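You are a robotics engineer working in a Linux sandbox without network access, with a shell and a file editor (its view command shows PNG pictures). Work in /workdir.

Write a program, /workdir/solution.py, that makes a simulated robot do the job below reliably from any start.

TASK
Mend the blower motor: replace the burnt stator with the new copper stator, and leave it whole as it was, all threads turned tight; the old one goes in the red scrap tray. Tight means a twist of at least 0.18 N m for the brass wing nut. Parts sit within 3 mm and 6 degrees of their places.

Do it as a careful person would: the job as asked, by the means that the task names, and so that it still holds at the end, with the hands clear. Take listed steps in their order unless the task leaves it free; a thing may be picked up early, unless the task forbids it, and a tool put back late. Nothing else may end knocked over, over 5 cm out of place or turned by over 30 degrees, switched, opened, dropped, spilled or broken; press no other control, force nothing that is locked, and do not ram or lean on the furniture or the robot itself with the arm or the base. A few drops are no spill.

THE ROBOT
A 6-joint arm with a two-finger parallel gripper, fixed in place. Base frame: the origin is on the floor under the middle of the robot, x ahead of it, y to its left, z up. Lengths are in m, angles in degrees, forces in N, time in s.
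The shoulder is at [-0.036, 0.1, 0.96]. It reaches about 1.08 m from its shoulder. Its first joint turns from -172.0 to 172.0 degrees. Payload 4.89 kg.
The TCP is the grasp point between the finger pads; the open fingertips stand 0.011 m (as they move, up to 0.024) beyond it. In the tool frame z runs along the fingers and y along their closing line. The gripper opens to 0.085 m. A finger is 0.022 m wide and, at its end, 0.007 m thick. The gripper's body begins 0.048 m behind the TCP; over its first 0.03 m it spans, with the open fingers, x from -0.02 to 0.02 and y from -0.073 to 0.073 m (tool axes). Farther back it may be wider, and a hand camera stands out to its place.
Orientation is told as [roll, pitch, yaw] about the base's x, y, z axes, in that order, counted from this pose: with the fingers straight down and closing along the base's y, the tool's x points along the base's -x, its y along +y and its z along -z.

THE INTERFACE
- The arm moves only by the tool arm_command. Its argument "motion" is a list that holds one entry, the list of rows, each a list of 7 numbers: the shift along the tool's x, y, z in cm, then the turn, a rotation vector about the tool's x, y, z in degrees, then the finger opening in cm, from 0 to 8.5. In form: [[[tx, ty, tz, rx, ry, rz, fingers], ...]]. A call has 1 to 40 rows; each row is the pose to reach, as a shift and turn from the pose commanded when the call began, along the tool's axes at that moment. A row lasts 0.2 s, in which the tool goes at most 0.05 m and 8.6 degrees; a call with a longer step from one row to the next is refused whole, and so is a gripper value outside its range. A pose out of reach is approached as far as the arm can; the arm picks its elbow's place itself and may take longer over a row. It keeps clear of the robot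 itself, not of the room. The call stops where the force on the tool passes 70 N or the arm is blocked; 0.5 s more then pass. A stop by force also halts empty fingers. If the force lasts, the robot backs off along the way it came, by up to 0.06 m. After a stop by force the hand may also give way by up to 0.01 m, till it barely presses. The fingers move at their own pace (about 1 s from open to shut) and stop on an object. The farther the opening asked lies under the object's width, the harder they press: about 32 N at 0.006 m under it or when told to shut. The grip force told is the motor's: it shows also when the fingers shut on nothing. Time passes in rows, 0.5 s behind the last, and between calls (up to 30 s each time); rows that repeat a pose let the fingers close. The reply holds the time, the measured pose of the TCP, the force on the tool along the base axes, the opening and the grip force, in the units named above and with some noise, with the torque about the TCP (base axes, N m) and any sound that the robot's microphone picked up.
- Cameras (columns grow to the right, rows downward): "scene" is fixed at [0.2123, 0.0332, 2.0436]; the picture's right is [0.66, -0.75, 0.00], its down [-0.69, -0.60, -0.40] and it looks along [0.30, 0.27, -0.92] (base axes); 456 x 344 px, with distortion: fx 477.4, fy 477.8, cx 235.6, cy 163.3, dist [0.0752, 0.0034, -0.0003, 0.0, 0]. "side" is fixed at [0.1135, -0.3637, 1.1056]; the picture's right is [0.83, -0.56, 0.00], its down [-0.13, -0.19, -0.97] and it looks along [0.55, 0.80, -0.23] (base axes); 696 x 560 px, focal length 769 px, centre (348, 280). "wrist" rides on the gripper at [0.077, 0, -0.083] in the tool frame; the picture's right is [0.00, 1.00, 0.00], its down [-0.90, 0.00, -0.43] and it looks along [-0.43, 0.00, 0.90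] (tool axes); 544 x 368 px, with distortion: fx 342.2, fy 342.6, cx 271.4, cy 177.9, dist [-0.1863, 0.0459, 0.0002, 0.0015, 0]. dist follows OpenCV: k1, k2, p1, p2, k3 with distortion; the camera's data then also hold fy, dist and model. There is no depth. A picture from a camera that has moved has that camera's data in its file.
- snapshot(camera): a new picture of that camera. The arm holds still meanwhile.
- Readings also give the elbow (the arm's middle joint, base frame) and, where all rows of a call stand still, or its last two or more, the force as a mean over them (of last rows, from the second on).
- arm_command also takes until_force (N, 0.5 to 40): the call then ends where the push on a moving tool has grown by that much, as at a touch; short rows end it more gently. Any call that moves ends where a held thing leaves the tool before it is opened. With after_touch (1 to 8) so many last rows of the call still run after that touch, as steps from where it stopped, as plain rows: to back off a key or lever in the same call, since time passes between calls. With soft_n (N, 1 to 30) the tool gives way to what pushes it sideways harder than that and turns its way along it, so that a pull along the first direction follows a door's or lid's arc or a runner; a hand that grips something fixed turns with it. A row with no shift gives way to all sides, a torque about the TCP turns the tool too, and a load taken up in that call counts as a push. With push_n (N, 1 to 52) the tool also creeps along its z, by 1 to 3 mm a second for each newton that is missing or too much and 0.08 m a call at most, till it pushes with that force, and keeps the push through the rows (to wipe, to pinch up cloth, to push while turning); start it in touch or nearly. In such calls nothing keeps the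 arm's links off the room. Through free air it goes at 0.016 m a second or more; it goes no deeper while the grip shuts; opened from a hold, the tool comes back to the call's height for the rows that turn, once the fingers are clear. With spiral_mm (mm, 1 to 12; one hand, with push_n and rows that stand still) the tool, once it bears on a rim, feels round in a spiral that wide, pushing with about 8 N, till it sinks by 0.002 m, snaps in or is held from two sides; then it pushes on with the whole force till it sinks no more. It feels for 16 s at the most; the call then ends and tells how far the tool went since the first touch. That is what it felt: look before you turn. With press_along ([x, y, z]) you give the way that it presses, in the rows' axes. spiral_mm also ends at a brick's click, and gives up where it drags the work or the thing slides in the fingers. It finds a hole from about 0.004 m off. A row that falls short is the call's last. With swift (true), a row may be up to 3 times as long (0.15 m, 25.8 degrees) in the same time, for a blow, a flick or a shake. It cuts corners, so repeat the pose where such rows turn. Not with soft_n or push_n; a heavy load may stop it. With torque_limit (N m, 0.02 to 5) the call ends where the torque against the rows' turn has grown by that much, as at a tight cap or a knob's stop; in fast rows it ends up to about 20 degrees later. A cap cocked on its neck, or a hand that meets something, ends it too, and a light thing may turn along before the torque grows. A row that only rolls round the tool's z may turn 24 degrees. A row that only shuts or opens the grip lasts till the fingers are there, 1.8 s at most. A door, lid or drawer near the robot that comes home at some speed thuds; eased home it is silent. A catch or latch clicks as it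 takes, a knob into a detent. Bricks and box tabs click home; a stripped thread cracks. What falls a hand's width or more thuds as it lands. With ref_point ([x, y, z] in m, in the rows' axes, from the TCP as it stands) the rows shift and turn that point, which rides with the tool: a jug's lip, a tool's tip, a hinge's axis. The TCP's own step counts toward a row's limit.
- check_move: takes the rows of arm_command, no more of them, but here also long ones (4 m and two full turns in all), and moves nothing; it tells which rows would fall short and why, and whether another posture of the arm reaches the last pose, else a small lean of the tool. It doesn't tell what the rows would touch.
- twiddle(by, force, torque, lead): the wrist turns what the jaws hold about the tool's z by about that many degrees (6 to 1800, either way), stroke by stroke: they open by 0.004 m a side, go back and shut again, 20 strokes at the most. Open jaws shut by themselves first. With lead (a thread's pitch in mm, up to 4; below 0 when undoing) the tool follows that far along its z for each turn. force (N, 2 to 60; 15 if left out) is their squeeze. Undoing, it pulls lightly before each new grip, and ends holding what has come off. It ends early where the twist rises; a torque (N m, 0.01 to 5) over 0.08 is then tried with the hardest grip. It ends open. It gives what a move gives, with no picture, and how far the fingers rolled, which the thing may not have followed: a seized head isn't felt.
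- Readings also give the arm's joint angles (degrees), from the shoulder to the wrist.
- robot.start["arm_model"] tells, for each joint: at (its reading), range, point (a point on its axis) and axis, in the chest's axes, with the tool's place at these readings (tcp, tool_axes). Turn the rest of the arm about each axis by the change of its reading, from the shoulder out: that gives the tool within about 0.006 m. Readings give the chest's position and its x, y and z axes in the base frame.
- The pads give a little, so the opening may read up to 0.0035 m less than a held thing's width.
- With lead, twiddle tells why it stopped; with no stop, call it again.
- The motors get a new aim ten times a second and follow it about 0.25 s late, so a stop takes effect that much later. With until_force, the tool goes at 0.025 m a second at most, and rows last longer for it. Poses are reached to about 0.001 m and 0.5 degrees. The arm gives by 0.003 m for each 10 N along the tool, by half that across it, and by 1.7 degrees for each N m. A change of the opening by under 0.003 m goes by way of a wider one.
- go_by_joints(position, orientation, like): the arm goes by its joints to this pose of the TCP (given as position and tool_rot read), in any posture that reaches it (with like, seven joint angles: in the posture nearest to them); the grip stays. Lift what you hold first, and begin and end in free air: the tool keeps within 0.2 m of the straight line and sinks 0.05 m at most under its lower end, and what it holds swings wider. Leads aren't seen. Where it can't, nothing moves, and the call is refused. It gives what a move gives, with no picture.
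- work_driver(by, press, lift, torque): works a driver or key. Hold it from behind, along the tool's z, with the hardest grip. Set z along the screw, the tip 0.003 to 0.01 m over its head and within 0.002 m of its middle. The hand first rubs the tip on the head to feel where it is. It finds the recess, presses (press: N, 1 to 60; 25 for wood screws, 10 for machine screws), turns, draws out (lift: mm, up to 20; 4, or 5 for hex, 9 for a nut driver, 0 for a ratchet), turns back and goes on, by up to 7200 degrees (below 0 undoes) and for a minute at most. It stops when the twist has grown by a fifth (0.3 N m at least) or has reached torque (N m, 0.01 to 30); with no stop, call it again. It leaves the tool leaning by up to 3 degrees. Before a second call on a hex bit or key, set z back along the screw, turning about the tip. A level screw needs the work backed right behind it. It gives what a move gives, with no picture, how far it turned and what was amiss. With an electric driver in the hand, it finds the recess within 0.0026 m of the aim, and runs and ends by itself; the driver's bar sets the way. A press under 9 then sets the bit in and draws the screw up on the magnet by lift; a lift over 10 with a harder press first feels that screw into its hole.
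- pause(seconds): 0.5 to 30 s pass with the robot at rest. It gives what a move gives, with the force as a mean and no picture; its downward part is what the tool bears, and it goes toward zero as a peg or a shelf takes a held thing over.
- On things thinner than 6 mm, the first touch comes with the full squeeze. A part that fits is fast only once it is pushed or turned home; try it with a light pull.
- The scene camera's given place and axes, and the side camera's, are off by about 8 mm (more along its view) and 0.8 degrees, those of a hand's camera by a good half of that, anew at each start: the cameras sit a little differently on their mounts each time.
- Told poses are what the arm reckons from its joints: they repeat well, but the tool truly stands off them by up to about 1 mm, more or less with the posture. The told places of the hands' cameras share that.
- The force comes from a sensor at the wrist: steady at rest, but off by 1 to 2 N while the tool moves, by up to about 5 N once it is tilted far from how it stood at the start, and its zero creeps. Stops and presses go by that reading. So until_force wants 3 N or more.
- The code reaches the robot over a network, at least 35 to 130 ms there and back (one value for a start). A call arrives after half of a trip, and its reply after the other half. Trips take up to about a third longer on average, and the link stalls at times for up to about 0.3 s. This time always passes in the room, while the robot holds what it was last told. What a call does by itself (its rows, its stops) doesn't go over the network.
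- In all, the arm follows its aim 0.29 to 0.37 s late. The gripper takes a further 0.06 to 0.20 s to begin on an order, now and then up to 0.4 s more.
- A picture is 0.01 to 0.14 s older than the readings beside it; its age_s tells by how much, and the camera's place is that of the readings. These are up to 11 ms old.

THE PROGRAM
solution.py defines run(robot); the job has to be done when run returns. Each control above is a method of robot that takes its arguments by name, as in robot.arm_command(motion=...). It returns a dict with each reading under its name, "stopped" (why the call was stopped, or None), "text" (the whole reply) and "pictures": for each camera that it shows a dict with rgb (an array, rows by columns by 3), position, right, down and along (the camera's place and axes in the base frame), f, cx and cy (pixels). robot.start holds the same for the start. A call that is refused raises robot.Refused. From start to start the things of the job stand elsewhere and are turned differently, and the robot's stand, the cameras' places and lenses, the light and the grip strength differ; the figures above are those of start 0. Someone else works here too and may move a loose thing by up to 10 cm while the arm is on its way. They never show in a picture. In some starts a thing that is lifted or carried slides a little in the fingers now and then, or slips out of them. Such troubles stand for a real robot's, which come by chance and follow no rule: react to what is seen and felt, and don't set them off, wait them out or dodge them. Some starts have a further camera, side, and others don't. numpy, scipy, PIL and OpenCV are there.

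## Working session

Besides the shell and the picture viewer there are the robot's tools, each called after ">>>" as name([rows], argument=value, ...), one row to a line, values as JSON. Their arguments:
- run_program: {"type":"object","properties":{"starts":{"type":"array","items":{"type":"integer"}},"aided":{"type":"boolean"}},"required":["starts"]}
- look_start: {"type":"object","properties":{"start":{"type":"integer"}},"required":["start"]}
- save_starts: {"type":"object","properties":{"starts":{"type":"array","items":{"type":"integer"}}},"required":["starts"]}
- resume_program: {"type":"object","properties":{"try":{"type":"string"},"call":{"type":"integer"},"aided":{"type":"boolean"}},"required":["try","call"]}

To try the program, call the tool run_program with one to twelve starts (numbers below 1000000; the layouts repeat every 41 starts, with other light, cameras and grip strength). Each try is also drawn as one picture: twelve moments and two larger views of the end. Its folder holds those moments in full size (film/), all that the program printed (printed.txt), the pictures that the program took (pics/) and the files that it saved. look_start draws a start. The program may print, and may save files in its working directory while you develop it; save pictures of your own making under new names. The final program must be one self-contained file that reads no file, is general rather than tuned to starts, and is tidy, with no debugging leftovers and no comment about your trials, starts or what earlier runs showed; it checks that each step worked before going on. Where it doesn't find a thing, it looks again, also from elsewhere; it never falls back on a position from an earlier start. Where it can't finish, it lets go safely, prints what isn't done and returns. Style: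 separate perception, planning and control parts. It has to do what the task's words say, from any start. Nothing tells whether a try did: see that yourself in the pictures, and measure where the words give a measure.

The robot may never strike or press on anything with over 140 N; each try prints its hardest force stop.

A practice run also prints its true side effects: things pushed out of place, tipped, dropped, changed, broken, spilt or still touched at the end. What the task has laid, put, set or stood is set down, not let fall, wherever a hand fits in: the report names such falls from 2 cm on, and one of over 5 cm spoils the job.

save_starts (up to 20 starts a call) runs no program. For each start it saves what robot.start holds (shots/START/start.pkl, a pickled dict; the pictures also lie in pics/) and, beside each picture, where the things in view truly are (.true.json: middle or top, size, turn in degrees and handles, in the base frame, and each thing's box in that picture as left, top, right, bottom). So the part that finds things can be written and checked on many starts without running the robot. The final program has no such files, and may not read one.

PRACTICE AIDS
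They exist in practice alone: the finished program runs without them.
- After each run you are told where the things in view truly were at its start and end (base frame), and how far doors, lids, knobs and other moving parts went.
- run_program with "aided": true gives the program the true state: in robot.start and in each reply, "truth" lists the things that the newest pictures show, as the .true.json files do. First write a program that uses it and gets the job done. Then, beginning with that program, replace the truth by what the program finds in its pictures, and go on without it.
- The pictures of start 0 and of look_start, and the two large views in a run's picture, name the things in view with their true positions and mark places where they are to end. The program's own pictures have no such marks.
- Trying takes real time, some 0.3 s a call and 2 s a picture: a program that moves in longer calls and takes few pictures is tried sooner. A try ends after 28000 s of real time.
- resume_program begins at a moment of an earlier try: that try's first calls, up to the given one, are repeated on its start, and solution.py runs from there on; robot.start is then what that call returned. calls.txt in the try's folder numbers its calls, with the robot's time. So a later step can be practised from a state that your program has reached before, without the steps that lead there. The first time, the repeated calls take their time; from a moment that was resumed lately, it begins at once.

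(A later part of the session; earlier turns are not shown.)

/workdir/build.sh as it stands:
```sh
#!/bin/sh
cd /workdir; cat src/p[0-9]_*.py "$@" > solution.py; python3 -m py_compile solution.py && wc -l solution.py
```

```bash
cd /workdir && cat src/p2_perception.py
```

```text
# ======================================================================================
# Perception: cameras, colours, and the poses of things from their outlines
# ======================================================================================

def sample(image, pixels):
    """Bilinear lookup at an array of pixel positions."""
    grid = np.asarray(pixels, np.float32)
    if not grid.size:
        return np.zeros(grid.shape[:-1] + image.shape[2:], image.dtype)
    flat = grid.reshape(-1, grid.shape[-2], 2) if grid.ndim > 1 else grid[None, None]
    values = cv2.remap(image, flat, None, cv2.INTER_LINEAR)
    return values.reshape(grid.shape[:-1] + image.shape[2:])


def ramp(values, zero, one):
    return np.clip((values - zero) / (one - zero), 0, 1)


OPPONENT = np.float32([[0.4, 1.0, 0.5], [0.4, -1.0, 0.5], [0.2, 0.0, -1.0]])


class Tones:
    """How well each pixel fits each material, judged against the bench's own colour."""

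    def __init__(self, rgb, usable):
        logs = np.log(rgb + 6)
        red, blue, light = logs[..., 0] - logs[..., 1], logs[..., 2] - logs[..., 1], logs[..., 1]
        tan = (usable > 0) & (abs(red - 0.15) < 0.14) & (abs(blue + 0.36) < 0.18) & (light > 4)
        base = [np.median(c[tan]) if tan.sum() > 500 else usual
                for c, usual in ((red, 0.14), (blue, -0.34), (light, 5))]
        red, blue, light = red - base[0], blue - base[1], light - base[2]
        self.light = light
        self.bench = (ramp(abs(red - 0.02), 0.16, 0.08) * ramp(abs(blue + 0.03), 0.2, 0.12)
                      * ramp(light, -1.3, -0.9))
        self.plate = ramp(red, -0.21, -0.28) * ramp(blue, 0.25, 0.33) * ramp(light, 0.4, 0.1)
        self.steel = (ramp(red, -0.27, -0.21) * ramp(red, 0, -0.06) * ramp(blue, 0.08, 0.17)
                      * ramp(light, -0.9, -0.5))
        self.brass = ramp(blue, -0.12, -0.28) * ramp(red, 0.36, 0.26)
        self.copper = ramp(red, 0.25, 0.42) * ramp(blue, 0, -0.14)
        self.red = ramp(red, 0.35, 0.55) * ramp(blue, -0.08, 0.06)
        self.burnt = (ramp(light, -0.6, -0.95) * ramp(red, -0.27, -0.19) * ramp(red, 0.22, 0.1)
                      * ramp(blue, -0.08, 0.05))


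class View:
    """A picture with its camera; `mount` corrects the camera's told place and axes."""

    def __init__(self, picture, mount=np.zeros(6), hand=None):
        self.rgb = np.ascontiguousarray(picture["rgb"])
        self.focal = np.array([picture["f"], picture.get("fy", picture["f"])])
        self.centre = np.array([picture["cx"], picture["cy"]])
        self.distortion = np.array(picture.get("dist", np.zeros(5)), float)
        axes = np.array([picture["right"], picture["down"], picture["along"]]).T
        self.told = Pose(picture["position"], Rotation.from_matrix(axes).as_matrix())
        self.pose = self.mounted(mount)
        self.hand = hand
        self.open = np.ones(self.rgb.shape[:2], np.float32)
        self.open[[0, 1, -2, -1]] = self.open[:, [0, 1, -2, -1]] = 0
        if hand is not None:
            fingers = Body(Shape(hand.shape.solids[:6]), hand.pose)
            self.open *= 1 - cv2.dilate(self.silhouette(fingers), np.ones((5, 5)))
        self.smooth = cv2.GaussianBlur(self.rgb.astype(np.float32), (0, 0), 0.7)
        self.contrast = self.smooth @ OPPONENT
        self.tones = Tones(self.smooth, self.open)

    def mounted(self, mount):
        return self.told @ Pose(mount[:3], turn(mount[3:]))

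    def project(self, points, pose=None):
        local = (pose or self.pose).local(points)
        depth = np.maximum(local[..., 2], 1e-3)
        x, y = np.clip(local[..., 0] / depth, -1.4, 1.4), np.clip(local[..., 1] / depth, -1.4, 1.4)
        k1, k2, p1, p2, k3 = self.distortion
        r = x * x + y * y
        gain = 1 + r * (k1 + r * (k2 + r * k3))
        bent = np.stack([x * gain + 2 * p1 * x * y + p2 * (r + 2 * x * x),
                         y * gain + 2 * p2 * x * y + p1 * (r + 2 * y * y)], axis=-1)
        return bent * self.focal + self.centre

    def rays(self, pixels):
        bent = ((np.asarray(pixels, float) - self.centre) / self.focal).reshape(-1, 1, 2)
        flat = cv2.undistortPointsIter(bent, np.eye(3), self.distortion, None, None, (1, 12, 0))
        return unit(np.c_[flat[:, 0], np.ones(len(flat))]) @ self.pose.R.T

    def on_level(self, pixels, z):
        rays = self.rays(pixels)
        return self.pose.p + rays * ((z - self.pose.p[2]) / np.minimum(rays[:, 2], -1e-3))[:, None]

    def scale(self, point):
        """Pixels per metre at a point."""
        return self.focal[0] / np.linalg.norm(point - self.pose.p)

    def silhouette(self, body):
        mask = np.zeros(self.rgb.shape[:2], np.uint8)
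        for solid in body.shape.solids:
            pixels = self.project(body.pose @ np.vstack([solid.corners, solid.edges[:, :3]]))
            cv2.fillConvexPoly(mask, cv2.convexHull(np.int32(pixels * 8)), 1, shift=3)
        return mask


def depth(view, rays, bodies):
    """How far each ray goes before it meets one of the bodies."""
    nearest = np.full(len(rays), np.inf)
    for body in bodies:
        offset = body.middle - view.pose.p
        if len(rays) and (offset @ offset - (rays @ offset) ** 2).min() < body.shape.radius ** 2:
            nearest = np.minimum(nearest, body.hits(view.pose.p, rays).min(axis=0))
    return nearest


def visible_outline(view, body, others=()):
    """The body's edge points in sight (own frame), and the edges' normals in the picture."""
    outline = body.shape.outline(body.pose.local(view.pose.p))
    outline = outline[sample(view.open, view.project(body.pose @ outline[:, :3])) > 0.5]
    rays = body.pose @ outline[:, :3] - view.pose.p
    outline = outline[depth(view, unit(rays), [body, *others]) > np.linalg.norm(rays, axis=1) - 5e-4]
    points = outline[:, :3]
    along = unit(view.project(body.pose @ (points + 0.0003 * outline[:, 3:]))
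                 - view.project(body.pose @ points))
    return points, np.c_[-along[:, 1], along[:, 0]]


def edge_offsets(view, pixels, normals, reach):
    """For each outline pixel: how far along its normal the best edge lies, and its weight."""
    span = math.ceil(2 * reach) + 3
    steps = np.arange(-span, span + 1) / 2
    profile = sample(view.contrast, pixels[:, None] + normals[:, None] * steps[:, None])
    slope = np.linalg.norm(profile[:, 2:] - profile[:, :-2], axis=-1)
    slope /= profile[..., 0].mean(axis=1, keepdims=True) + 30
    left, middle, right = slope[:, :-2], slope[:, 1:-1], slope[:, 2:]
    steps = steps[2:-2]
    strength = middle ** 2 / (middle ** 2 + 0.05 ** 2) * ((middle >= left) & (middle > right))
    best = np.argmax(np.sqrt(middle) * strength * np.exp(-(steps / reach) ** 2), axis=1)
    pick = np.arange(len(pixels)), best
    curve = np.minimum(left[pick] - 2 * middle[pick] + right[pick], -1e-6)
    return steps[best] + np.clip((left[pick] - right[pick]) / curve / 4, -0.5, 0.5), strength[pick]


def slack(across, up, tilt, yaw):
    """The expected errors of a pose: three shifts and three turns."""
    return np.array([across, across, up, tilt, tilt, yaw])


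MOUNT_SLACK = slack(0.005, 0.008, 0.5, 0.5)


def align(views, body, errors, others=(), reach=0.003, mount=None, axes=np.eye(3)):
    """Moves a body, within its expected errors, until its outline lies on the pictures' edges.

    With `mount`, the camera's mounting is fitted too.
    Returns the pose, the share of the outline that found an edge, and the mounting.
    """
    scales = np.r_[errors, [] if mount is None else MOUNT_SLACK]
    state = np.zeros(len(scales))

    def unpack(values):
        values = values * scales
        pose = body.moved(axes @ values[:3], axes @ values[3:6])
        return pose, None if mount is None else mount + values[6:]

    def pixels_at(values, outlines):
        pose, fitted = unpack(values)
        return [view.project(pose @ points, None if fitted is None else view.mounted(fitted))
                for view, (points, _) in zip(views, outlines)]

    share, fewest = 0.0, 0.2 * len(views) * len(body.shape.outline(np.zeros(3)))
    for stage, fraction in enumerate((1, 0.7, 0.5, 0.3, 0.2, 0.1)):
        pose, fitted = unpack(state)
        if fitted is not None:
            for view in views:
                view.pose = view.mounted(fitted)
        if stage % 2 == 0:
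            outlines = [visible_outline(view, Body(body.shape, pose), others) for view in views]
        normals = np.vstack([normal for _, normal in outlines])
        if len(normals) < 12:
            return pose, 0.0, fitted
        pixels = pixels_at(state, outlines)
        reaches = [max(1.5, fraction * reach * view.scale(pose.p)) for view in views]
        found = [edge_offsets(view, at, normal, limit)
                 for view, at, (_, normal), limit in zip(views, pixels, outlines, reaches) if len(at)]
        offsets, weights = (np.concatenate(part) for part in zip(*found))
        origin = np.vstack(pixels)
        slopes = np.array([np.sum((np.vstack(pixels_at(state + step, outlines)) - origin) * normals, 1)
                           for step in np.eye(len(state)) * 0.01]).T / 0.01
        change = np.zeros(len(state))
        for _ in range(4):
            misses = offsets - slopes @ change
            trust = 0.25 * weights / (1 + (misses / (0.4 * np.mean(reaches))) ** 2)
            change = np.linalg.solve((slopes.T * trust) @ slopes + np.eye(len(state)),
                                     (slopes.T * trust) @ offsets - state)
        state = state + change
        share = float(np.sum(weights * (abs(offsets - slopes @ change) < 1)) / max(len(weights), fewest))
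    pose, fitted = unpack(state)
    return pose, share, fitted


def level_grid(centre, half, cell):
    steps = np.arange(-half, half + cell / 2, cell)
    xs, ys = np.meshgrid(centre[0] + steps, centre[1] + steps)
    return np.stack([xs, ys, np.full_like(xs, centre[2])], axis=-1)


def ring_mean(image, inner, outer):
    """The mean over a ring round each pixel; radii in pixels."""
    r = np.hypot(*np.mgrid[-int(outer):int(outer) + 1, -int(outer):int(outer) + 1])
    kernel = ((r >= inner) & (r <= outer)).astype(np.float32)
    return cv2.filter2D(image, -1, kernel / kernel.sum(), borderType=cv2.BORDER_CONSTANT)


def peaks(score, spacing, floor, most):
    """Rows and columns of the highest local maxima."""
    size = 2 * int(spacing) + 1
    rows, columns = np.nonzero((score >= cv2.dilate(score, np.ones((size, size)))) & (score > floor))
    order = np.argsort(-score[rows, columns])[:most]
    return rows[order], columns[order]


def motor_hints(view, bench_z, cell=0.006):
    """Places where a steel drum stands on a blue plate on the bench, likeliest first."""
    grid = level_grid((0, 0, bench_z), 1.15, cell)
    low, high = view.project(grid), view.project(grid + NUT_SEAT * Z)
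    plate = ring_mean(sample(view.tones.plate * view.open, low), 0.045 / cell, 0.08 / cell)
    steel = ring_mean(sample(view.tones.steel * view.open, high), 0, 0.038 / cell)
    bench = ring_mean(sample(view.tones.bench * view.open, low), 0.1 / cell, 0.15 / cell)
    return grid[peaks(np.minimum(plate, 0.45) * steel * bench ** 2, 0.08 / cell, 0.015, 3)]


def vent_rings(view, centre, half):
    """Poses of a shield whose ring of vents is seen near a point, the fullest ring first."""
    cell = VENT_RADIUS / 5
    pixels = view.project(level_grid(centre, half, cell))
    light = sample(view.tones.light, pixels)
    darkness = ring_mean(light, 6.5, 8.5) - ring_mean(light, 0, 3.5)
    darkness *= ring_mean(sample(view.tones.steel * view.open, pixels), 7, 9) > 0.4
    rows, columns = peaks(darkness, 5, 0.35, 40)
    dots, rings = np.c_[columns, rows] * cell, {}
    gaps = np.linalg.norm(dots[:, None] - dots, axis=-1)
    spacing = np.linalg.norm(VENTS[1] - VENTS[0])
    for b in range(len(dots)):
        for a, c in itertools.permutations(np.nonzero(abs(gaps[b] / spacing - 1) < 0.4)[0], 2):
            first, second = dots[b] - dots[a], dots[c] - dots[b]
            if not 22 < wrap(heading(second) - heading(first)) < 72:
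                continue
            pairs = {0: a, 1: b, 2: c}
            for k in (3, 7, 4, 6, 5):
                plane = np.c_[VENTS[:, :2], np.ones(8)]
                affine = np.linalg.lstsq(plane[list(pairs)], dots[list(pairs.values())], rcond=None)[0]
                misses = np.linalg.norm(dots - plane[k] @ affine, axis=1)
                if misses.min() < 0.2 * spacing and misses.argmin() not in pairs.values():
                    pairs[k] = misses.argmin()
            if len(pairs) >= 5:
                rings[frozenset(pairs.values())] = pairs
    poses = []
    for pairs in sorted(rings.values(), key=len, reverse=True)[:4]:
        chosen = list(pairs.values())
        rays = view.rays(pixels[rows[chosen], columns[chosen]]) @ view.pose.R
        _, turns, shifts, _ = cv2.solvePnPGeneric(
            VENTS[list(pairs)] * (1, 1, 0), rays[:, :2] / rays[:, 2:], np.eye(3), None,
            flags=cv2.SOLVEPNP_IPPE)
        poses += [view.pose @ Pose(shift.ravel(), cv2.Rodrigues(vector)[0]) @ Pose(-SHIELD_FACE * Z)
                  for vector, shift in zip(turns, shifts) if np.isfinite(vector).all()]
    return poses


def find_motor(view, hint):
    """The closed motor near a hint, with its x axis to the robot's right; None if not seen."""
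    rim = np.array([(x, y, PLATE_TOP) for x in np.linspace(-0.072, 0.072, 9)
                    for y in np.linspace(-0.052, 0.052, 7)])
    best, best_share = None, 0.4
    for ring in vent_rings(view, hint + NUT_SEAT * Z, 0.15):
        origin = ring @ (SHIELD_FACE * Z) - NUT_SEAT * Z
        poses = [Pose.standing(origin, ring.yaw + 45 * k) for k in range(4)]
        blue = [sample(view.tones.plate, view.project(pose @ rim)).mean() for pose in poses]
        if ring.tilt > 15 or max(blue) < 0.25:
            continue
        body = Body(CLOSED_MOTOR, poses[np.argmax(blue)])
        pose, share, _ = align([view], body, slack(0.006, 0.01, 1, 3), reach=0.004)
        if share > best_share:
            best, best_share = pose, share
    if best is not None and best.R[:, 1] @ best.p < 0:
        best = best.turned(180 * Z)
    return best


def calibrate(sightings, height=None):
    """The motor's pose and the hand camera's mounting, from (view, motor as seen there) pairs."""
    marks = np.vstack([VENTS + SHIELD_SEAT * Z, SCREWS])
    first = Pose.standing(sightings[-1][1].p, sightings[-1][1].yaw)
    free = np.array([1, 1, height is None])
    if height is not None:
        first.p[2] = height

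    def pose_of(values):
        return first.shifted(values[6:9] * free / 100).turned(values[9] * Z)

    def misses(values):
        points = pose_of(values) @ marks
        return np.concatenate([values[:6] / 2, values[8:9] / 100] + [
            np.ravel(view.project(points, view.mounted(values[:6] * MOUNT_SLACK))
                     - view.project(seen @ marks, view.told)) for view, seen in sightings])

    values = least_squares(misses, np.zeros(10), loss="soft_l1").x
    motor, _, mount = align([view for view, _ in sightings], Body(CLOSED_MOTOR, pose_of(values)),
                            slack(0.005, 0.005 * free[2], 0, 2), reach=0.0012,
                            mount=values[:6] * MOUNT_SLACK)
    return motor, mount


def bare_bench(view):
    """Where a picture shows nothing but the bench's top."""
    light = view.tones.light
    flat = cv2.dilate(light, np.ones((3, 3))) - cv2.erode(light, np.ones((3, 3))) < 0.16
    return np.float32((view.tones.bench * view.open > 0.5) & flat)


class Patch:
    """The part of a picture round a point, sampled coarsely, for comparing with a model."""

    def __init__(self, view, kind, point, others, margin):
        self.view, self.kind = view, kind
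        scale = view.scale(point) * 1.15
        self.step = max(1.0, kind.shape.radius * scale / 20)
        self.border = math.ceil(margin * scale / self.step)
        half = math.ceil(kind.shape.radius * scale / self.step) + self.border
        offsets = np.arange(-half, half + 1) * self.step
        pixels = view.project(point) + np.stack(np.meshgrid(offsets, offsets), axis=-1)
        rays = view.rays(pixels)
        front = depth(view, rays, others).reshape(pixels.shape[:2])
        inner = slice(self.border, len(offsets) - self.border)
        self.rays = rays.reshape(*front.shape, 3)[inner, inner]
        self.seen = sample(view.open, pixels) * (front > np.linalg.norm(point - view.pose.p) - 0.004)
        self.tone = sample(getattr(view.tones, kind.tone), pixels) * self.seen
        self.unexplained = self.tone * np.isinf(front)

    def match(self, body):
        """The ray to the body's middle where its colour overlaps best, and that overlap (0 to 1)."""
        hits = body.hits(self.view.pose.p, self.rays.reshape(-1, 3))
        whole = np.isfinite(hits.min(axis=0))
        tinted = whole & np.isin(hits.argmin(axis=0), self.kind.tinted)
        whole, model = (np.float32(mask).reshape(self.rays.shape[:2]) for mask in (whole, tinted))
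        beside = cv2.dilate(whole, np.ones((9, 9))) - model
        shared, area, excess = (
            cv2.matchTemplate(np.float32(image), mask, cv2.TM_CCORR)
            for image, mask in ((self.tone, model), (self.seen, model), (self.unexplained, beside)))
        overlap = shared / (np.maximum(area, 0.5 * model.sum()) + excess + 1)
        row, column = np.unravel_index(overlap.argmax(), overlap.shape)
        pixel = self.view.project(body.middle) + (np.array([column, row]) - self.border) * self.step
        return self.view.rays(pixel)[0], float(overlap.max())


@dataclass
class Sighting:
    """A fitted pose, with the shares of the thing's colour and outline that were found there."""
    pose: Pose
    overlap: float
    edges: float

    @property
    def score(self):
        return self.overlap + self.edges + 0.08 * (self.pose.tilt < 0.1)

    def fits(self, kind):
        return self.overlap > 0.35 and self.edges > kind.least_edges and self.overlap + self.edges > 0.85


SCORE = attrgetter("score")


def judge(views, kind, pose, others, errors, reach=0.002, axes=np.eye(3)):
    """Fits a pose to the pictures' edges and tells how well it agrees."""
    pose, edges, _ = align(views, Body(kind.shape, pose), errors, others, reach, axes=axes)
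    body = Body(kind.shape, pose)
    overlaps = [Patch(view, kind, body.middle, others, 0).match(body)[1] for view in views]
    return Sighting(pose, float(np.mean(overlaps)), edges)


def has_moved(view, kind, body, others):
    """Whether a picture shows a thing's colour elsewhere than expected, or not at all."""
    radius = kind.shape.radius
    (_, here), (ray, best) = (Patch(view, kind, body.middle, others, margin).match(body)
                              for margin in (0, 0.6 * radius))
    miss = np.linalg.norm(np.cross(ray, body.middle - view.pose.p))
    return here < 0.25 or (best > here + 0.08 and miss > 0.002 + 0.1 * radius)


def crossing(views, rays, height):
    """The point nearest to a ray from each view (for one view: at a height), and the worst miss."""
    across = [np.eye(3) - np.outer(ray, ray) for ray in rays]
    pull = 1e-4 * np.outer(Z, Z)
    point = np.linalg.solve(sum(across) + pull,
                            sum(a @ view.pose.p for a, view in zip(across, views)) + height * pull @ Z)
    return point, max(np.linalg.norm(a @ (point - view.pose.p)) for a, view in zip(across, views))


def rough_poses(views, kind, point, others):
    """For each way that a thing may lie near a point: how well its colour matches, and its pose."""
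    shape = kind.shape
    patches = [Patch(view, kind, point, others, 0.6 * shape.radius) for view in views]

    def matched(R):
        body = Body(shape, Pose(point - R @ shape.middle, R))
        rays, overlaps = zip(*(patch.match(body) for patch in patches))
        middle, miss = crossing(views, rays, 2 * point[2] - body.bottom - shape.middle[2])
        return np.mean(overlaps) - miss / shape.radius, body.pose.shifted(middle - point)

    for tilt in (0, *kind.tilts):
        flat = tilt in (0, 180)
        for spin in (0,) if flat else kind.spins:
            attitude = turn(tilt * X) @ turn(spin * Z)
            yaws = np.arange(0, (kind.period or 1) if flat else 360, 15)
            overlap, pose = max((matched(turn(yaw * Z) @ attitude) for yaw in yaws), key=itemgetter(0))
            yield overlap + flat, pose


def fine_pose(views, kind, pose, others, level):
    """Fits a rough pose; one that is nearly upright is made so, and stood on the bench if near it."""
    radius = kind.shape.radius
    reach, yaw = min(0.12 * radius, 0.005), 8 * bool(kind.period)
    tilt = 6 if kind.tilts and (pose.tilt > 1 or len(views) > 1) else 0
    errors = slack(0.002, 0.001 * len(views), tilt, yaw or tilt)
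    seen = judge(views, kind, pose, others, errors, reach)
    if radius * math.radians(seen.pose.tilt) > 0.0022:
        return seen
    body = Body(kind.shape, seen.pose)
    pose = body.moved(0 * Z, swing(seen.pose.axis, Z))
    on_bench = abs(pose.p[2] - level) < 0.002 or not kind.tilts
    return judge(views, kind, pose.raised((level - pose.p[2]) * on_bench), others,
                 slack(0.001, 0 if on_bench else 0.001, 0, yaw), reach / 2)


def identify(views, kind, point, others, level, guesses=()):
    """The likeliest pose of a thing whose middle lies near a point."""
    rough = sorted(rough_poses(views, kind, point, others), key=itemgetter(0), reverse=True)
    poses, best = [*guesses, *(pose for _, pose in rough[:3 * len(views)])], None
    for _ in range(5):
        seen = max((fine_pose(views, kind, pose, others, level) for pose in poses), key=SCORE)
        if best and seen.score < best.score + 0.01:
            break
        best, body = seen, Body(kind.shape, seen.pose)
        if len(views) < 2 or not kind.tilts or seen.edges > 0.55:
            break
        poses = [body.moved(*change) for way in (X, -X, Y, -Y, Z, -Z) for change in
                 ((0.08 * kind.shape.radius * way, 0 * way), (0 * way, 12 * way), (0 * way, 28 * way))]
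    return best


def colour_hints(view, kind, bench, others, most=3):
    """Pixels where a patch of the kind's colour lies over the bench."""
    level = bench.level + kind.shape.middle[2]
    cell = kind.shape.radius / 6
    grid = level_grid(np.r_[view.on_level(view.centre, level)[0, :2], level], 0.42, cell)
    pixels = view.project(grid)
    tone = sample(getattr(view.tones, kind.tone) * view.open, pixels) * bench.covers(grid)
    rays = unit(grid - view.pose.p)
    for twin in (body for body in others if body.shape is kind.shape):
        tone *= np.linalg.norm(np.cross(rays, twin.middle - view.pose.p), axis=-1) > kind.shape.radius
    return pixels[peaks(ring_mean(tone, 0, 5), 5, 0.05, most)]


def vent_sightings(view, bench, others):
    """Sightings of the shield by its ring of vents, which stands out even against other grey."""
    errors = np.array([0.002, 0.002, 0.012, 5, 5, 4])
    for height in (SHIELD_FACE, NUT_SEAT):
        for ring in vent_rings(view, view.on_level(view.centre, bench.level + height)[0], 0.3):
            if bench.admits(Body(SHIELD, ring), 0.04):
                yield max((judge([view], END_SHIELD, ring @ Pose.standing((0, 0, 0), yaw), others, errors,
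                                 0.003, view.pose.R) for yaw in range(0, 180, 45)), key=SCORE)


def find(view, kind, bench, others):
    """The sightings of a kind of thing anywhere in a picture, the best first."""
    sightings = sorted(vent_sightings(view, bench, others), key=SCORE)[-1:] if kind is END_SHIELD else []
    for pixel in colour_hints(view, kind, bench, others):
        points = [view.on_level(pixel, support + kind.shape.middle[2])[0]
                  for support in bench.supports(view, pixel, others)]
        sightings.append(max((identify([view], kind, point, others, bench.level) for point in points),
                             key=SCORE))
    return sorted((seen for seen in sightings
                   if seen.overlap > 0.25 and bench.admits(Body(kind.shape, seen.pose), 0.02)),
                  key=SCORE, reverse=True)


def coil_phase(views, pose):
    """By how much a stator's eight coils are turned against its pose."""
    rim, wave = circle(0.0298, 0.0355)[:, :3], 0
    for view in views:
        copper = sample(view.tones.copper, view.project(pose @ rim))
        ripple = copper - uniform_filter1d(copper, len(rim) // 8, mode="wrap")
        far_side = np.maximum(0, -rim[:, :2] @ unit(pose.local(view.pose.p)[:2]))
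        wave += np.sum(far_side * ripple * np.exp(8j * np.arctan2(rim[:, 1], rim[:, 0])))
    return math.degrees(np.angle(wave)) / 8
```

```bash
cd /workdir && cp -r src src_bak7 && ./build.sh dbg.py exG.py && python3 -m pyflakes solution.py 2>&1 | head; cat drops.py
```

```text
2216 solution.py
python3.13: No module named pyflakes
exec(open('dev.py').read())
import re
def drops(run):
    L=open(run+'/log.txt').read(); S=shots(run); out=[]
    for m in re.finditer(r'^DROP (\d+) (.*?) (lift|carry) at \[(.*?)\]',L,re.M):
        n=int(m[1]); name=m[2]; at=np.array(m[4].split(),float); res=None
        for s in S:
            if s.i>n and s.t(name):
                M=Pose(*s.st['motor']); ts=s.t(name)
                if 'nut' in name:
                    other=s.st['bodies'].get([k for k in NUTS if k!=name][0])
                    ts=[t for t in ts if other is None or apart(np.array(t['centre']),other[0])>0.012]
                    if not ts: continue
                res=(M.local(np.array(ts[0]['centre'])).round(3),ts[0].get('tilt')); break
        out.append((n,name,m[3],at,res,s.i))
    return out
if __name__=='__main__':
  rows=[]
  for run in sorted(glob.glob('runs/%s_*'%sys.argv[1])):
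    for n,name,how,at,res,i in drops(run): rows.append((name.split()[-1],run.split('start')[1],n,how[0],(at*1000).astype(int).tolist(),res and ((res[0]*1000).astype(int).tolist(),res[1])))
  for r in sorted(rows): print(*r)
```

>>> run_program(starts=[4,7,10,11,14,15,24,2,13,17,19,27], aided=true)

```text
start 4: the program ran to its end; ended at 1077 s after 492 calls; force stops 0; side effects: none; picture: runs/033_start4/film.png
truly, at the start (base frame, m): new copper stator middle [0.743, 0.347, 0.754], turned -145.0 degrees; motor rotor middle [0.68, 0.48, 0.818], turned -90.0 degrees; motor end shield middle [0.68, 0.48, 0.821], turned -90.0 degrees; brass wing nut middle [0.68, 0.527, 0.837], turned -90.0 degrees; brass wing nut middle [0.68, 0.433, 0.837], turned -90.0 degrees; burnt stator middle [0.68, 0.48, 0.797], turned -90.0 degrees; motor scrap top [0.623, 0.196, 0.739], turned -88.0 degrees; red scrap tray middle [0.623, 0.196, 0.749], turned -88.0 degrees
truly, at the end (base frame, m): new copper stator middle [0.68, 0.48, 0.797], turned -89.0 degrees; motor rotor middle [0.68, 0.48, 0.818], turned -90.0 degrees; motor end shield middle [0.68, 0.48, 0.821], turned -90.0 degrees; brass wing nut middle [0.68, 0.527, 0.841], turned 91.0 degrees; brass wing nut middle [0.68, 0.433, 0.841], turned -95.0 degrees; burnt stator middle [0.622, 0.209, 0.758], turned -168.0 degrees; motor scrap top [0.621, 0.209, 0.739], turned -87.0 degrees; blower motor leaflet middle [0.936, 0.55, 0.868], turned -88.0 degrees; rotor block middle [0.765, 0.645, 0.747], turned -90.0 degrees; red scrap tray middle [0.621, 0.209, 0.749], turned -87.0 degrees
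Done: the new stator is in, both nuts are tight and the old stator is in the tray.
calls 492 t 1077.1 cpu 85

start 7: the program ran to its end; ended at 802 s after 353 calls; force stops 0; side effects: none; picture: runs/033_start7/film.png
truly, at the start (base frame, m): new copper stator middle [0.902, -0.04, 0.754], turned 106.0 degrees; motor rotor middle [0.83, 0.08, 0.818], turned -90.0 degrees; motor end shield middle [0.83, 0.08, 0.821], turned -90.0 degrees; brass wing nut middle [0.83, 0.127, 0.837], turned -90.0 degrees; brass wing nut middle [0.83, 0.033, 0.837], turned -90.0 degrees; burnt stator middle [0.83, 0.08, 0.797], turned -90.0 degrees; motor scrap top [0.751, -0.181, 0.739], turned -79.0 degrees; red scrap tray middle [0.751, -0.181, 0.749], turned -79.0 degrees
truly, at the end (base frame, m): new copper stator middle [0.83, 0.08, 0.797], turned 89.0 degrees; motor rotor middle [0.83, 0.08, 0.818], turned -93.0 degrees; motor end shield middle [0.83, 0.08, 0.821], turned -90.0 degrees; brass wing nut middle [0.83, 0.127, 0.841], turned 59.0 degrees; brass wing nut middle [0.83, 0.033, 0.841], turned -127.0 degrees; burnt stator middle [0.751, -0.182, 0.758], turned -120.0 degrees; motor scrap top [0.751, -0.181, 0.739], turned -79.0 degrees; blower motor leaflet middle [1.085, 0.047, 0.868], turned -91.0 degrees; rotor block middle [0.915, 0.245, 0.747], turned -90.0 degrees; red scrap tray middle [0.751, -0.181, 0.749], turned -79.0 degrees
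Done: the new stator is in, both nuts are tight and the old stator is in the tray.
calls 353 t 802.2 cpu 47

start 10: the program ran to its end; ended at 943 s after 449 calls; force stops 0; side effects: none; picture: runs/033_start10/film.png
truly, at the start (base frame, m): new copper stator middle [0.708, 0.459, 0.754], turned -168.0 degrees; motor rotor middle [0.68, 0.58, 0.818], turned -90.0 degrees; motor end shield middle [0.68, 0.58, 0.821], turned -90.0 degrees; brass wing nut middle [0.68, 0.627, 0.837], turned -90.0 degrees; brass wing nut middle [0.68, 0.533, 0.837], turned -90.0 degrees; burnt stator middle [0.68, 0.58, 0.797], turned -90.0 degrees; motor scrap top [0.577, 0.337, 0.739], turned -81.0 degrees
truly, at the end (base frame, m): new copper stator middle [0.68, 0.58, 0.797], turned -134.0 degrees; motor rotor middle [0.68, 0.58, 0.818], turned -90.0 degrees; motor end shield middle [0.68, 0.58, 0.821], turned -90.0 degrees; brass wing nut middle [0.68, 0.627, 0.841], turned 97.0 degrees; brass wing nut middle [0.68, 0.533, 0.841], turned -89.0 degrees; burnt stator middle [0.551, 0.328, 0.758], turned 57.0 degrees; motor scrap top [0.55, 0.328, 0.739], turned -89.0 degrees; blower motor leaflet middle [0.927, 0.628, 0.868], turned -90.0 degrees; rotor block middle [0.765, 0.745, 0.747], turned -90.0 degrees; red scrap tray middle [0.55, 0.328, 0.749], turned -89.0 degrees
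Done: the new stator is in, both nuts are tight and the old stator is in the tray.
calls 449 t 942.8 cpu 61

start 11: the program ran to its end; ended at 798 s after 335 calls; force stops 0; side effects: none; picture: runs/033_start11/film.png
truly, at the start (base frame, m): new copper stator middle [0.761, 0.523, 0.754], turned -158.0 degrees; motor rotor middle [0.68, 0.63, 0.818], turned -90.0 degrees; motor end shield middle [0.68, 0.63, 0.821], turned -90.0 degrees; brass wing nut middle [0.68, 0.677, 0.837], turned -90.0 degrees; brass wing nut middle [0.68, 0.583, 0.837], turned -90.0 degrees; burnt stator middle [0.68, 0.63, 0.797], turned -90.0 degrees; motor scrap top [0.739, 0.346, 0.739], turned 176.0 degrees
truly, at the end (base frame, m): new copper stator middle [0.68, 0.63, 0.797], turned -134.0 degrees; motor rotor middle [0.68, 0.63, 0.818], turned -90.0 degrees; motor end shield middle [0.68, 0.63, 0.821], turned -90.0 degrees; brass wing nut middle [0.68, 0.677, 0.841], turned 99.0 degrees; brass wing nut middle [0.68, 0.583, 0.841], turned 94.0 degrees; burnt stator middle [0.739, 0.346, 0.758], turned -124.0 degrees; motor scrap top [0.739, 0.346, 0.739], turned 176.0 degrees; blower motor leaflet middle [0.94, 0.597, 0.868], turned -89.0 degrees; rotor block middle [0.765, 0.795, 0.747], turned -90.0 degrees; red scrap tray middle [0.739, 0.346, 0.749], turned 176.0 degrees
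Done: the new stator is in, both nuts are tight and the old stator is in the tray.
calls 335 t 797.8 cpu 45

start 14: the program ran to its end; ended at 1037 s after 402 calls; force stops 0; side effects: motor shield on the floor; picture: runs/033_start14/film.png
truly, at the start (base frame, m): new copper stator middle [0.657, 0.438, 0.754], turned -54.0 degrees; motor rotor middle [0.73, 0.58, 0.818], turned -90.0 degrees; motor end shield middle [0.73, 0.58, 0.821], turned -90.0 degrees; brass wing nut middle [0.73, 0.627, 0.837], turned -90.0 degrees; brass wing nut middle [0.73, 0.533, 0.837], turned -90.0 degrees; burnt stator middle [0.73, 0.58, 0.797], turned -90.0 degrees; motor scrap top [0.738, 0.294, 0.739], turned -84.0 degrees
truly, at the end (base frame, m): new copper stator middle [0.73, 0.58, 0.797], turned -48.0 degrees; motor rotor middle [0.73, 0.58, 0.818], turned -90.0 degrees; white thrust collar middle [0.73, 0.58, 0.812], turned -85.0 degrees; motor end shield middle [0.863, 0.799, 0.019], turned -142.0 degrees; brass wing nut middle [0.6, 0.639, 0.741], turned 44.0 degrees; brass wing nut middle [0.646, 0.536, 0.743], turned -90.0 degrees; burnt stator middle [0.742, 0.302, 0.758], turned -120.0 degrees; motor scrap top [0.742, 0.301, 0.739], turned -85.0 degrees; blower motor leaflet middle [0.968, 0.577, 0.868], turned -91.0 degrees; red scrap tray middle [0.742, 0.301, 0.749], turned -85.0 degrees; rotor block middle [0.815, 0.745, 0.747], turned -90.0 degrees; green plug middle [0.727, 0.111, 0.741], turned -90.0 degrees
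Stopping, as the end shield cannot be found. Not done: fit the end shield; screw the right nut on; screw the left nut on; tighten the nuts; check the finished work.
calls 402 t 1036.6 cpu 248

start 15: the program ran to its end; ended at 1215 s after 550 calls; force stops 0; side effects: none; picture: runs/033_start15/film.png
truly, at the start (base frame, m): new copper stator middle [0.799, -0.362, 0.754], turned 147.0 degrees; motor rotor middle [0.714, -0.318, 0.818], turned -135.0 degrees; motor end shield middle [0.714, -0.318, 0.821], turned -135.0 degrees; brass wing nut middle [0.747, -0.285, 0.837], turned -135.0 degrees; brass wing nut middle [0.681, -0.351, 0.837], turned -135.0 degrees; burnt stator middle [0.714, -0.318, 0.797], turned -135.0 degrees; motor scrap top [0.547, -0.506, 0.739], turned -158.0 degrees; green lead middle [0.293, -0.597, 0.738]; green plug middle [0.381, -0.648, 0.741], turned -135.0 degrees; green plug middle [0.344, -0.684, 0.741], turned -135.0 degrees; red scrap tray middle [0.547, -0.506, 0.749], turned -158.0 degrees; red plug middle [0.282, -0.747, 0.741], turned -135.0 degrees; red lead middle [0.194, -0.696, 0.738]; red plug middle [0.245, -0.783, 0.741], turned -135.0 degrees
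truly, at the end (base frame, m): 
Stopping, as the same step goes wrong again and again. Not done: screw the left nut on; tighten the nuts; check the finished work.
calls 550 t 1214.9 cpu 115

start 24: the program ran to its end; ended at 900 s after 395 calls; force stops 0; side effects: none; picture: runs/033_start24/film.png
truly, at the start (base frame, m): new copper stator middle [0.801, 0.398, 0.754], turned -94.0 degrees; motor rotor middle [0.73, 0.53, 0.818], turned -90.0 degrees; motor end shield middle [0.73, 0.53, 0.821], turned -90.0 degrees; brass wing nut middle [0.73, 0.577, 0.837], turned -90.0 degrees; brass wing nut middle [0.73, 0.483, 0.837], turned -90.0 degrees; burnt stator middle [0.73, 0.53, 0.797], turned -90.0 degrees; motor scrap top [0.661, 0.376, 0.739], turned -116.0 degrees; green lead middle [0.63, 0.035, 0.738]; green plug middle [0.727, 0.061, 0.741], turned -90.0 degrees; green plug middle [0.727, 0.009, 0.741], turned -90.0 degrees; red lead middle [0.629, -0.105, 0.738]; red scrap tray middle [0.661, 0.376, 0.749], turned -116.0 degrees; red plug middle [0.727, -0.079, 0.741], turned -90.0 degrees
truly, at the end (base frame, m): new copper stator middle [0.73, 0.53, 0.797], turned -89.0 degrees; motor rotor middle [0.73, 0.53, 0.818], turned -94.0 degrees; motor end shield middle [0.73, 0.53, 0.821], turned -90.0 degrees; brass wing nut middle [0.729, 0.59, 0.751], turned -34.0 degrees; brass wing nut middle [0.73, 0.483, 0.841], turned 86.0 degrees; burnt stator middle [0.662, 0.376, 0.758], turned 178.0 degrees; motor scrap top [0.661, 0.376, 0.739], turned -116.0 degrees; rotor block middle [0.815, 0.695, 0.747], turned -90.0 degrees; blower motor leaflet middle [0.965, 0.556, 0.868], turned -90.0 degrees; red scrap tray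 middle [0.661, 0.376, 0.749], turned -116.0 degrees
Stopping, as the same step goes wrong again and again. Not done: screw the left nut on; tighten the nuts; check the finished work.
calls 395 t 899.7 cpu 91

start 2: the program ran to its end; ended at 1033 s after 473 calls; force stops 0; side effects: none; picture: runs/033_start2/film.png
truly, at the start (base frame, m): new copper stator middle [0.596, 0.375, 0.754], turned -154.0 degrees; motor rotor middle [0.68, 0.53, 0.818], turned -90.0 degrees; motor end shield middle [0.68, 0.53, 0.821], turned -90.0 degrees; brass wing nut middle [0.68, 0.577, 0.837], turned -90.0 degrees; brass wing nut middle [0.68, 0.483, 0.837], turned -90.0 degrees; burnt stator middle [0.68, 0.53, 0.797], turned -90.0 degrees; motor scrap top [0.672, 0.239, 0.739], turned -89.0 degrees; red scrap tray middle [0.672, 0.239, 0.749], turned -89.0 degrees
truly, at the end (base frame, m): new copper stator middle [0.68, 0.53, 0.797], turned -180.0 degrees; motor rotor middle [0.68, 0.53, 0.818], turned -86.0 degrees; motor end shield middle [0.68, 0.53, 0.821], turned -90.0 degrees; brass wing nut middle [0.68, 0.577, 0.841], turned 94.0 degrees; brass wing nut middle [0.68, 0.483, 0.841], turned -92.0 degrees; burnt stator middle [0.672, 0.24, 0.758], turned -134.0 degrees; motor scrap top [0.672, 0.239, 0.739], turned -89.0 degrees; blower motor leaflet middle [0.929, 0.533, 0.868], turned -88.0 degrees; rotor block middle [0.765, 0.695, 0.747], turned -90.0 degrees; red scrap tray middle [0.672, 0.239, 0.749], turned -89.0 degrees
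Done: the new stator is in, both nuts are tight and the old stator is in the tray.
calls 473 t 1033.4 cpu 66

start 13: the program ran to its end; ended at 1023 s after 440 calls; force stops 0; side effects: none; picture: runs/033_start13/film.png
truly, at the start (base frame, m): new copper stator middle [0.859, 0.296, 0.754], turned 93.0 degrees; motor rotor middle [0.78, 0.43, 0.818], turned -90.0 degrees; motor end shield middle [0.78, 0.43, 0.821], turned -90.0 degrees; brass wing nut middle [0.78, 0.477, 0.837], turned -90.0 degrees; brass wing nut middle [0.78, 0.383, 0.837], turned -90.0 degrees; burnt stator middle [0.78, 0.43, 0.797], turned -90.0 degrees; motor scrap top [0.663, 0.24, 0.739], turned -75.0 degrees; red lead middle [0.679, -0.205, 0.738]; green lead middle [0.68, -0.065, 0.738]; red plug middle [0.777, -0.179, 0.741], turned -90.0 degrees; red plug middle [0.777, -0.231, 0.741], turned -90.0 degrees; green plug middle [0.777, -0.091, 0.741], turned -90.0 degrees; green plug middle [0.777, -0.039, 0.741], turned -90.0 degrees
truly, at the end (base frame, m): new copper stator middle [0.78, 0.43, 0.797], turned 135.0 degrees; motor rotor middle [0.78, 0.43, 0.818], turned -90.0 degrees; motor end shield middle [0.781, 0.43, 0.821], turned -90.0 degrees; brass wing nut middle [0.78, 0.477, 0.841], turned 85.0 degrees; brass wing nut middle [0.78, 0.383, 0.841], turned -101.0 degrees; burnt stator middle [0.663, 0.241, 0.758], turned -105.0 degrees; motor scrap top [0.663, 0.24, 0.739], turned -75.0 degrees; blower motor leaflet middle [1.031, 0.512, 0.868], turned -93.0 degrees; rotor block middle [0.865, 0.595, 0.747], turned -90.0 degrees; red scrap tray middle [0.663, 0.24, 0.749], turned -75.0 degrees
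Done: the new stator is in, both nuts are tight and the old stator is in the tray.
calls 440 t 1023.1 cpu 94

start 17: the program ran to its end; ended at 924 s after 428 calls; force stops 0; side effects: none; picture: runs/033_start17/film.png
truly, at the start (base frame, m): new copper stator middle [0.603, 0.293, 0.754], turned 122.0 degrees; motor rotor middle [0.68, 0.43, 0.818], turned -90.0 degrees; motor end shield middle [0.68, 0.43, 0.821], turned -90.0 degrees; brass wing nut middle [0.68, 0.477, 0.837], turned -90.0 degrees; brass wing nut middle [0.68, 0.383, 0.837], turned -90.0 degrees; burnt stator middle [0.68, 0.43, 0.797], turned -90.0 degrees; motor scrap top [0.737, 0.254, 0.739], turned -97.0 degrees
truly, at the end (base frame, m): new copper stator middle [0.68, 0.43, 0.797], turned 179.0 degrees; motor rotor middle [0.68, 0.43, 0.818], turned -90.0 degrees; motor end shield middle [0.68, 0.43, 0.821], turned -90.0 degrees; brass wing nut middle [0.68, 0.477, 0.841], turned -93.0 degrees; brass wing nut middle [0.68, 0.383, 0.841], turned -99.0 degrees; burnt stator middle [0.738, 0.254, 0.758], turned -164.0 degrees; motor scrap top [0.737, 0.254, 0.739], turned -97.0 degrees; blower motor leaflet middle [0.924, 0.418, 0.868], turned -89.0 degrees; rotor block middle [0.765, 0.595, 0.747], turned -90.0 degrees; red scrap tray middle [0.737, 0.254, 0.749], turned -97.0 degrees
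Done: the new stator is in, both nuts are tight and the old stator is in the tray.
calls 428 t 924.4 cpu 60

start 19: the program ran to its end; ended at 634 s after 252 calls; force stops 0; side effects: motor burnt on the floor; motor burnt was dropped, not set down; picture: runs/033_start19/film.png
truly, at the start (base frame, m): new copper stator middle [0.663, 0.347, 0.754], turned 33.0 degrees; motor rotor middle [0.68, 0.48, 0.818], turned -90.0 degrees; motor end shield middle [0.68, 0.48, 0.821], turned -90.0 degrees; brass wing nut middle [0.68, 0.527, 0.837], turned -90.0 degrees; brass wing nut middle [0.68, 0.433, 0.837], turned -90.0 degrees; burnt stator middle [0.68, 0.48, 0.797], turned -90.0 degrees; motor scrap top [0.629, 0.198, 0.739], turned -101.0 degrees; red scrap tray middle [0.629, 0.198, 0.749], turned -101.0 degrees
truly, at the end (base frame, m): new copper stator middle [0.663, 0.347, 0.754], turned 33.0 degrees; motor rotor middle [0.68, 0.48, 0.818], turned -90.0 degrees; white thrust collar middle [0.68, 0.48, 0.812], turned -90.0 degrees; motor end shield middle [0.498, 0.531, 0.754], turned -114.0 degrees; brass wing nut middle [0.678, 0.584, 0.743], turned -90.0 degrees; brass wing nut middle [0.598, 0.436, 0.741], turned -57.0 degrees; burnt stator middle [0.682, 0.485, 0.019], turned -149.0 degrees; motor scrap top [0.629, 0.198, 0.739], turned -101.0 degrees; rotor block middle [0.765, 0.645, 0.747], turned -90.0 degrees; blower motor leaflet middle [0.934, 0.522, 0.868], turned -90.0 degrees; red scrap tray middle [0.629, 0.198, 0.749], turned -101.0 degrees
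Stopping, as the old stator cannot be found. Not done: put the old stator in the tray; fit the new stator; fit the end shield; screw the right nut on; screw the left nut on; tighten the nuts; check the finished work.
calls 252 t 633.8 cpu 84

start 27: the program ran to its end; ended at 1349 s after 639 calls; force stops 0; side effects: none; picture: runs/033_start27/film.png
truly, at the start (base frame, m): new copper stator middle [0.645, 0.457, 0.754], turned 69.0 degrees; motor rotor middle [0.68, 0.58, 0.818], turned -90.0 degrees; motor end shield middle [0.68, 0.58, 0.821], turned -90.0 degrees; brass wing nut middle [0.68, 0.627, 0.837], turned -90.0 degrees; brass wing nut middle [0.68, 0.533, 0.837], turned -90.0 degrees; burnt stator middle [0.68, 0.58, 0.797], turned -90.0 degrees; motor scrap top [0.617, 0.283, 0.739], turned -88.0 degrees; red scrap tray middle [0.617, 0.283, 0.749], turned -88.0 degrees; green lead middle [0.58, 0.085, 0.738]
truly, at the end (base frame, m): new copper stator middle [0.68, 0.579, 0.797], turned 135.0 degrees; motor rotor middle [0.68, 0.58, 0.818], turned -87.0 degrees; motor end shield middle [0.68, 0.58, 0.821], turned -90.0 degrees; brass wing nut middle [0.68, 0.627, 0.841], turned 96.0 degrees; brass wing nut middle [0.68, 0.533, 0.841], turned -89.0 degrees; burnt stator middle [0.618, 0.283, 0.758], turned -114.0 degrees; motor scrap top [0.617, 0.283, 0.739], turned -88.0 degrees; blower motor leaflet middle [0.93, 0.566, 0.868], turned -89.0 degrees; rotor block middle [0.765, 0.745, 0.747], turned -90.0 degrees; red scrap tray middle [0.617, 0.283, 0.749], turned -88.0 degrees
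Done: the new stator is in, both nuts are tight and the old stator is in the tray.
calls 639 t 1349.4 cpu 108
```

```bash
cd /workdir && for s in 4 7 10 11 14 15 24 2 13 17 19 27; do echo "== $s"; grep -E "^(DROP|UPSET|STUCK)" runs/033_start$s/log.txt | grep -v "UPSET.*dropped" | cut -c1-90 | awk '{printf "%s; ", $0} END {print ""}' | sed 's/DROP/D/g; s/UPSET/U/g; s/  */ /g' | cut -c1-1500; done
```

```text
== 4
D 103 left nut carry at [-0.118 -0.007 0.081]; D 117 end shield carry at [-0.028 -0.093 0.109]; D 135 old stator carry at [ 0.271 -0.054 0.059]; U 172 the new stator is not where it was; D 190 new stator carry at [0.221 0.095 0.144]; D 206 new stator lift at [0.225 0.097 0.04 ]; D 246 end shield carry at [-0.012 -0.083 0.144]; D 263 end shield lift at [-0.014 -0.103 0.011]; D 303 right nut lift at [ 0.048 -0.118 0.044]; U 349 the left nut is not where it was; D 366 left nut carry at [-0.064 -0.001 0.119]; U 387 the part is caught; U 395 the left nut is not where it was; U 406 the left nut is not where it was; D 439 left nut lift at [-0.143 -0.009 0.025]; 
== 7
D 98 left nut carry at [-0.104 -0.008 0.105]; D 118 end shield carry at [-0.118 -0.041 0.117]; D 135 old stator lift at [0. 0. 0.118]; D 156 old stator carry at [ 0.249 -0.076 0.059]; D 285 left nut carry at [-0.123 0.049 0.119]; D 302 left nut lift at [-0.122 0.048 0.03 ]; 
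== 10
D 110 end shield carry at [-0.16 -0.112 0.055]; D 128 old stator carry at [ 0.079 -0.034 0.144]; D 148 old stator lift at [ 0.273 -0.003 0.016]; D 194 new stator carry at [0.042 0.01 0.144]; D 217 new stator carry at [0.181 0.069 0.144]; D 279 end shield carry at [-0.155 -0.108 0.08 ]; U 290 the end shield is not where it was; D 305 end shield lift at [-0.205 -0.069 0.02 ]; D 364 right nut carry at [ 0.052 -0.118 0.119]; 
== 11
D 98 left nut carry at [-0.042 -0.118 0.046]; D 112 end shield carry at [ 0.048 -0.138 0.046]; U 147 the new stator is not where it was; D 186 end shield carry at [-0.007 -0.117 0.132]; D 203 end shield lift at [-0.022 -0.103 0.044]; 
== 14
D 55 right nut carry at [ 0.045 -0.057 0.116]; D 72 right nut carry at [ 0.043 -0.105 0.047]; D 121 left nut carry at [-0.047 -0.057 0.115]; D 140 left nut carry at [-0.057 -0.087 0.046]; D 155 end shield carry at [-0.071 -0.077 0.132]; D 173 old stator carry at [0.286 0.007 0.05 ]; D 215 new stator lift at [ 0.142 -0.073 0.011]; D 232 new stator carry at [ 0.141 -0.074 0.081]; D 274 end shield carry at [-0.05 -0.066 0.144]; U 305 the end shield is not where it was; STUCK 399 the end shield cannot be found; 
== 15
D 62 right nut lift at [ 0.047 -0. 0.11 ]; D 81 right nut carry at [ 0.048 -0.059 0.116]; D 128 left nut carry at [-0.143 -0.013 0.046]; D 141 end shield lift at [0. 0. 0.12]; D 158 end shield carry at [ 0.006 -0.133 0.046]; D 175 old stator lift at [0. 0. 0.098]; D 196 old stator carry at [0.251 0.015 0.05 ]; D 261 end shield carry at [ 0.006 -0.127 0.144]; D 280 end shield carry at [ 0.005 -0.127 0.081]; D 322 right nut lift at [0.087 0.016 0.01 ]; D 339 right nut carry at [ 0.143 -0.078 0.052]; D 424 left nut carry at [-0.145 -0.012 0.049]; U 437 the fingers met something on the way to the left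 nut; D 469 left nut carry at [-0.047 0. 0.119]; U 504 the fingers missed the left nut; U 514 the fingers met something on the way to the left nut; U 524 the fingers met something on the way to the left nut; U 535 the left nut is not where it was; U 547 the fingers met something on the way to the left nut; STUCK 547 the same step goes wrong again and again; 
== 24
D 100 left nut carry at [-0.115 -0.046 0.081]; D 113 end shield lift at [0. 0. 0.138]; D 130 end shield carry at [-0.08 -0.108 0.08 ]; D 148 old stator carry at [ 0.037 -0.017 0.144]; D 170 old stator lift at [-0.119 -0.123 0.032]; D 261 right nut carry at [-0.007 -0.121 0.082]; D 279 right nut lift at [-0.007 -0.121 0.025]; D 329 left nut carry at [-0.048 -0.001 0.119]; U 356 there is no way to grasp the left nut; U 362 there is no way to grasp the left nut; U 368 there is no way to grasp the left nut; U 374 there is no way to grasp the left nut; U 380 there is no way to grasp the left nut; U 386 there is no way to grasp the left nut; U 392 there is no way to grasp the left nut; STUCK 392 the same step goes wrong again and again; 
== 2
D 59 right nut carry at [ 0.044 -0.112 0.058]; D 110 left nut carry at [-0.138 -0.02 0.058]; D 137 old stator lift at [0. 0. 0.118]; D 180 new stator carry at [ 0.155 -0.084 0.08 ]; D 198 new stator carry at [0. 0. 0.144]; D 256 end shield carry at [-0.027 -0.142 0.081]; D 273 end shield carry at [-0.042 -0.155 0.081]; D 313 right nut carry at [ 0.066 -0.11 0.046]; D 330 right nut carry at [ 0.069 -0.097 0.119]; D 381 left nut carry at [-0.086 -0.008 0.119]; D 400 left nut carry at [-0.116 -0.014 0.045]; 
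== 13
D 107 left nut lift at [-0.047 -0. 0.114]; D 124 left nut carry at [-0.106 -0.014 0.105]; D 138 end shield carry at [-0.023 -0.055 0.144]; D 203 end shield carry at [-0.062 -0.161 0.088]; D 221 end shield carry at [-0.061 -0.159 0.094]; D 319 right nut lift at [ 0.037 -0.121 0.026]; D 337 right nut carry at [ 0.037 -0.121 0.107]; D 385 left nut carry at [-0.103 -0.011 0.083]; 
== 17
D 101 left nut lift at [-0.047 0. 0.115]; D 118 left nut carry at [-0.084 -0.003 0.117]; D 132 end shield carry at [-0.051 -0.129 0.058]; D 149 old stator lift at [0. 0. 0.103]; D 169 old stator lift at [-0. 0.001 0.072]; U 190 the fingers missed the old stator; U 209 the part slipped out of the fingers; D 250 new stator lift at [ 0.137 -0.077 0.035]; D 313 right nut carry at [ 0.047 -0. 0.119]; U 331 the part slipped out of the fingers; D 377 left nut lift at [-0.144 -0. 0.011]; 
== 19
D 55 right nut carry at [ 0.051 -0.12 0.046]; D 102 left nut carry at [-0.115 -0. 0.081]; D 115 end shield lift at [0. 0. 0.113]; D 132 end shield carry at [-0.019 -0.094 0.11 ]; U 151 the part slipped out of the fingers; STUCK 249 the old stator cannot be found; 
== 27
D 59 right nut carry at [ 0.042 -0.122 0.046]; D 110 left nut carry at [-0.098 -0.041 0.104]; D 124 end shield carry at [-0.024 -0.066 0.144]; D 141 old stator lift at [0. 0. 0.141]; U 162 the part slipped out of the fingers; U 178 the fingers met something on the way to the old stator; U 199 the part is caught; U 223 the part is caught; U 239 the fingers met something on the way to the old stator; D 279 old stator carry at [ 0.148 -0.122 0.047]; D 329 new stator carry at [0. 0. 0.144]; D 350 new stator carry at [ 0.029 -0.062 0.144]; D 393 end shield carry at [-0.077 -0.181 0.1 ]; D 423 end shield carry at [ 0.078 -0.149 0.053]; D 463 right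 nut lift at [ 0.042 -0.08 0.038]; D 481 right nut carry at [ 0.016 -0.113 0.051]; D 569 left nut carry at [-0.071 -0.019 0.119]; D 586 left nut carry at [-0.106 -0.048 0.046]; 
```

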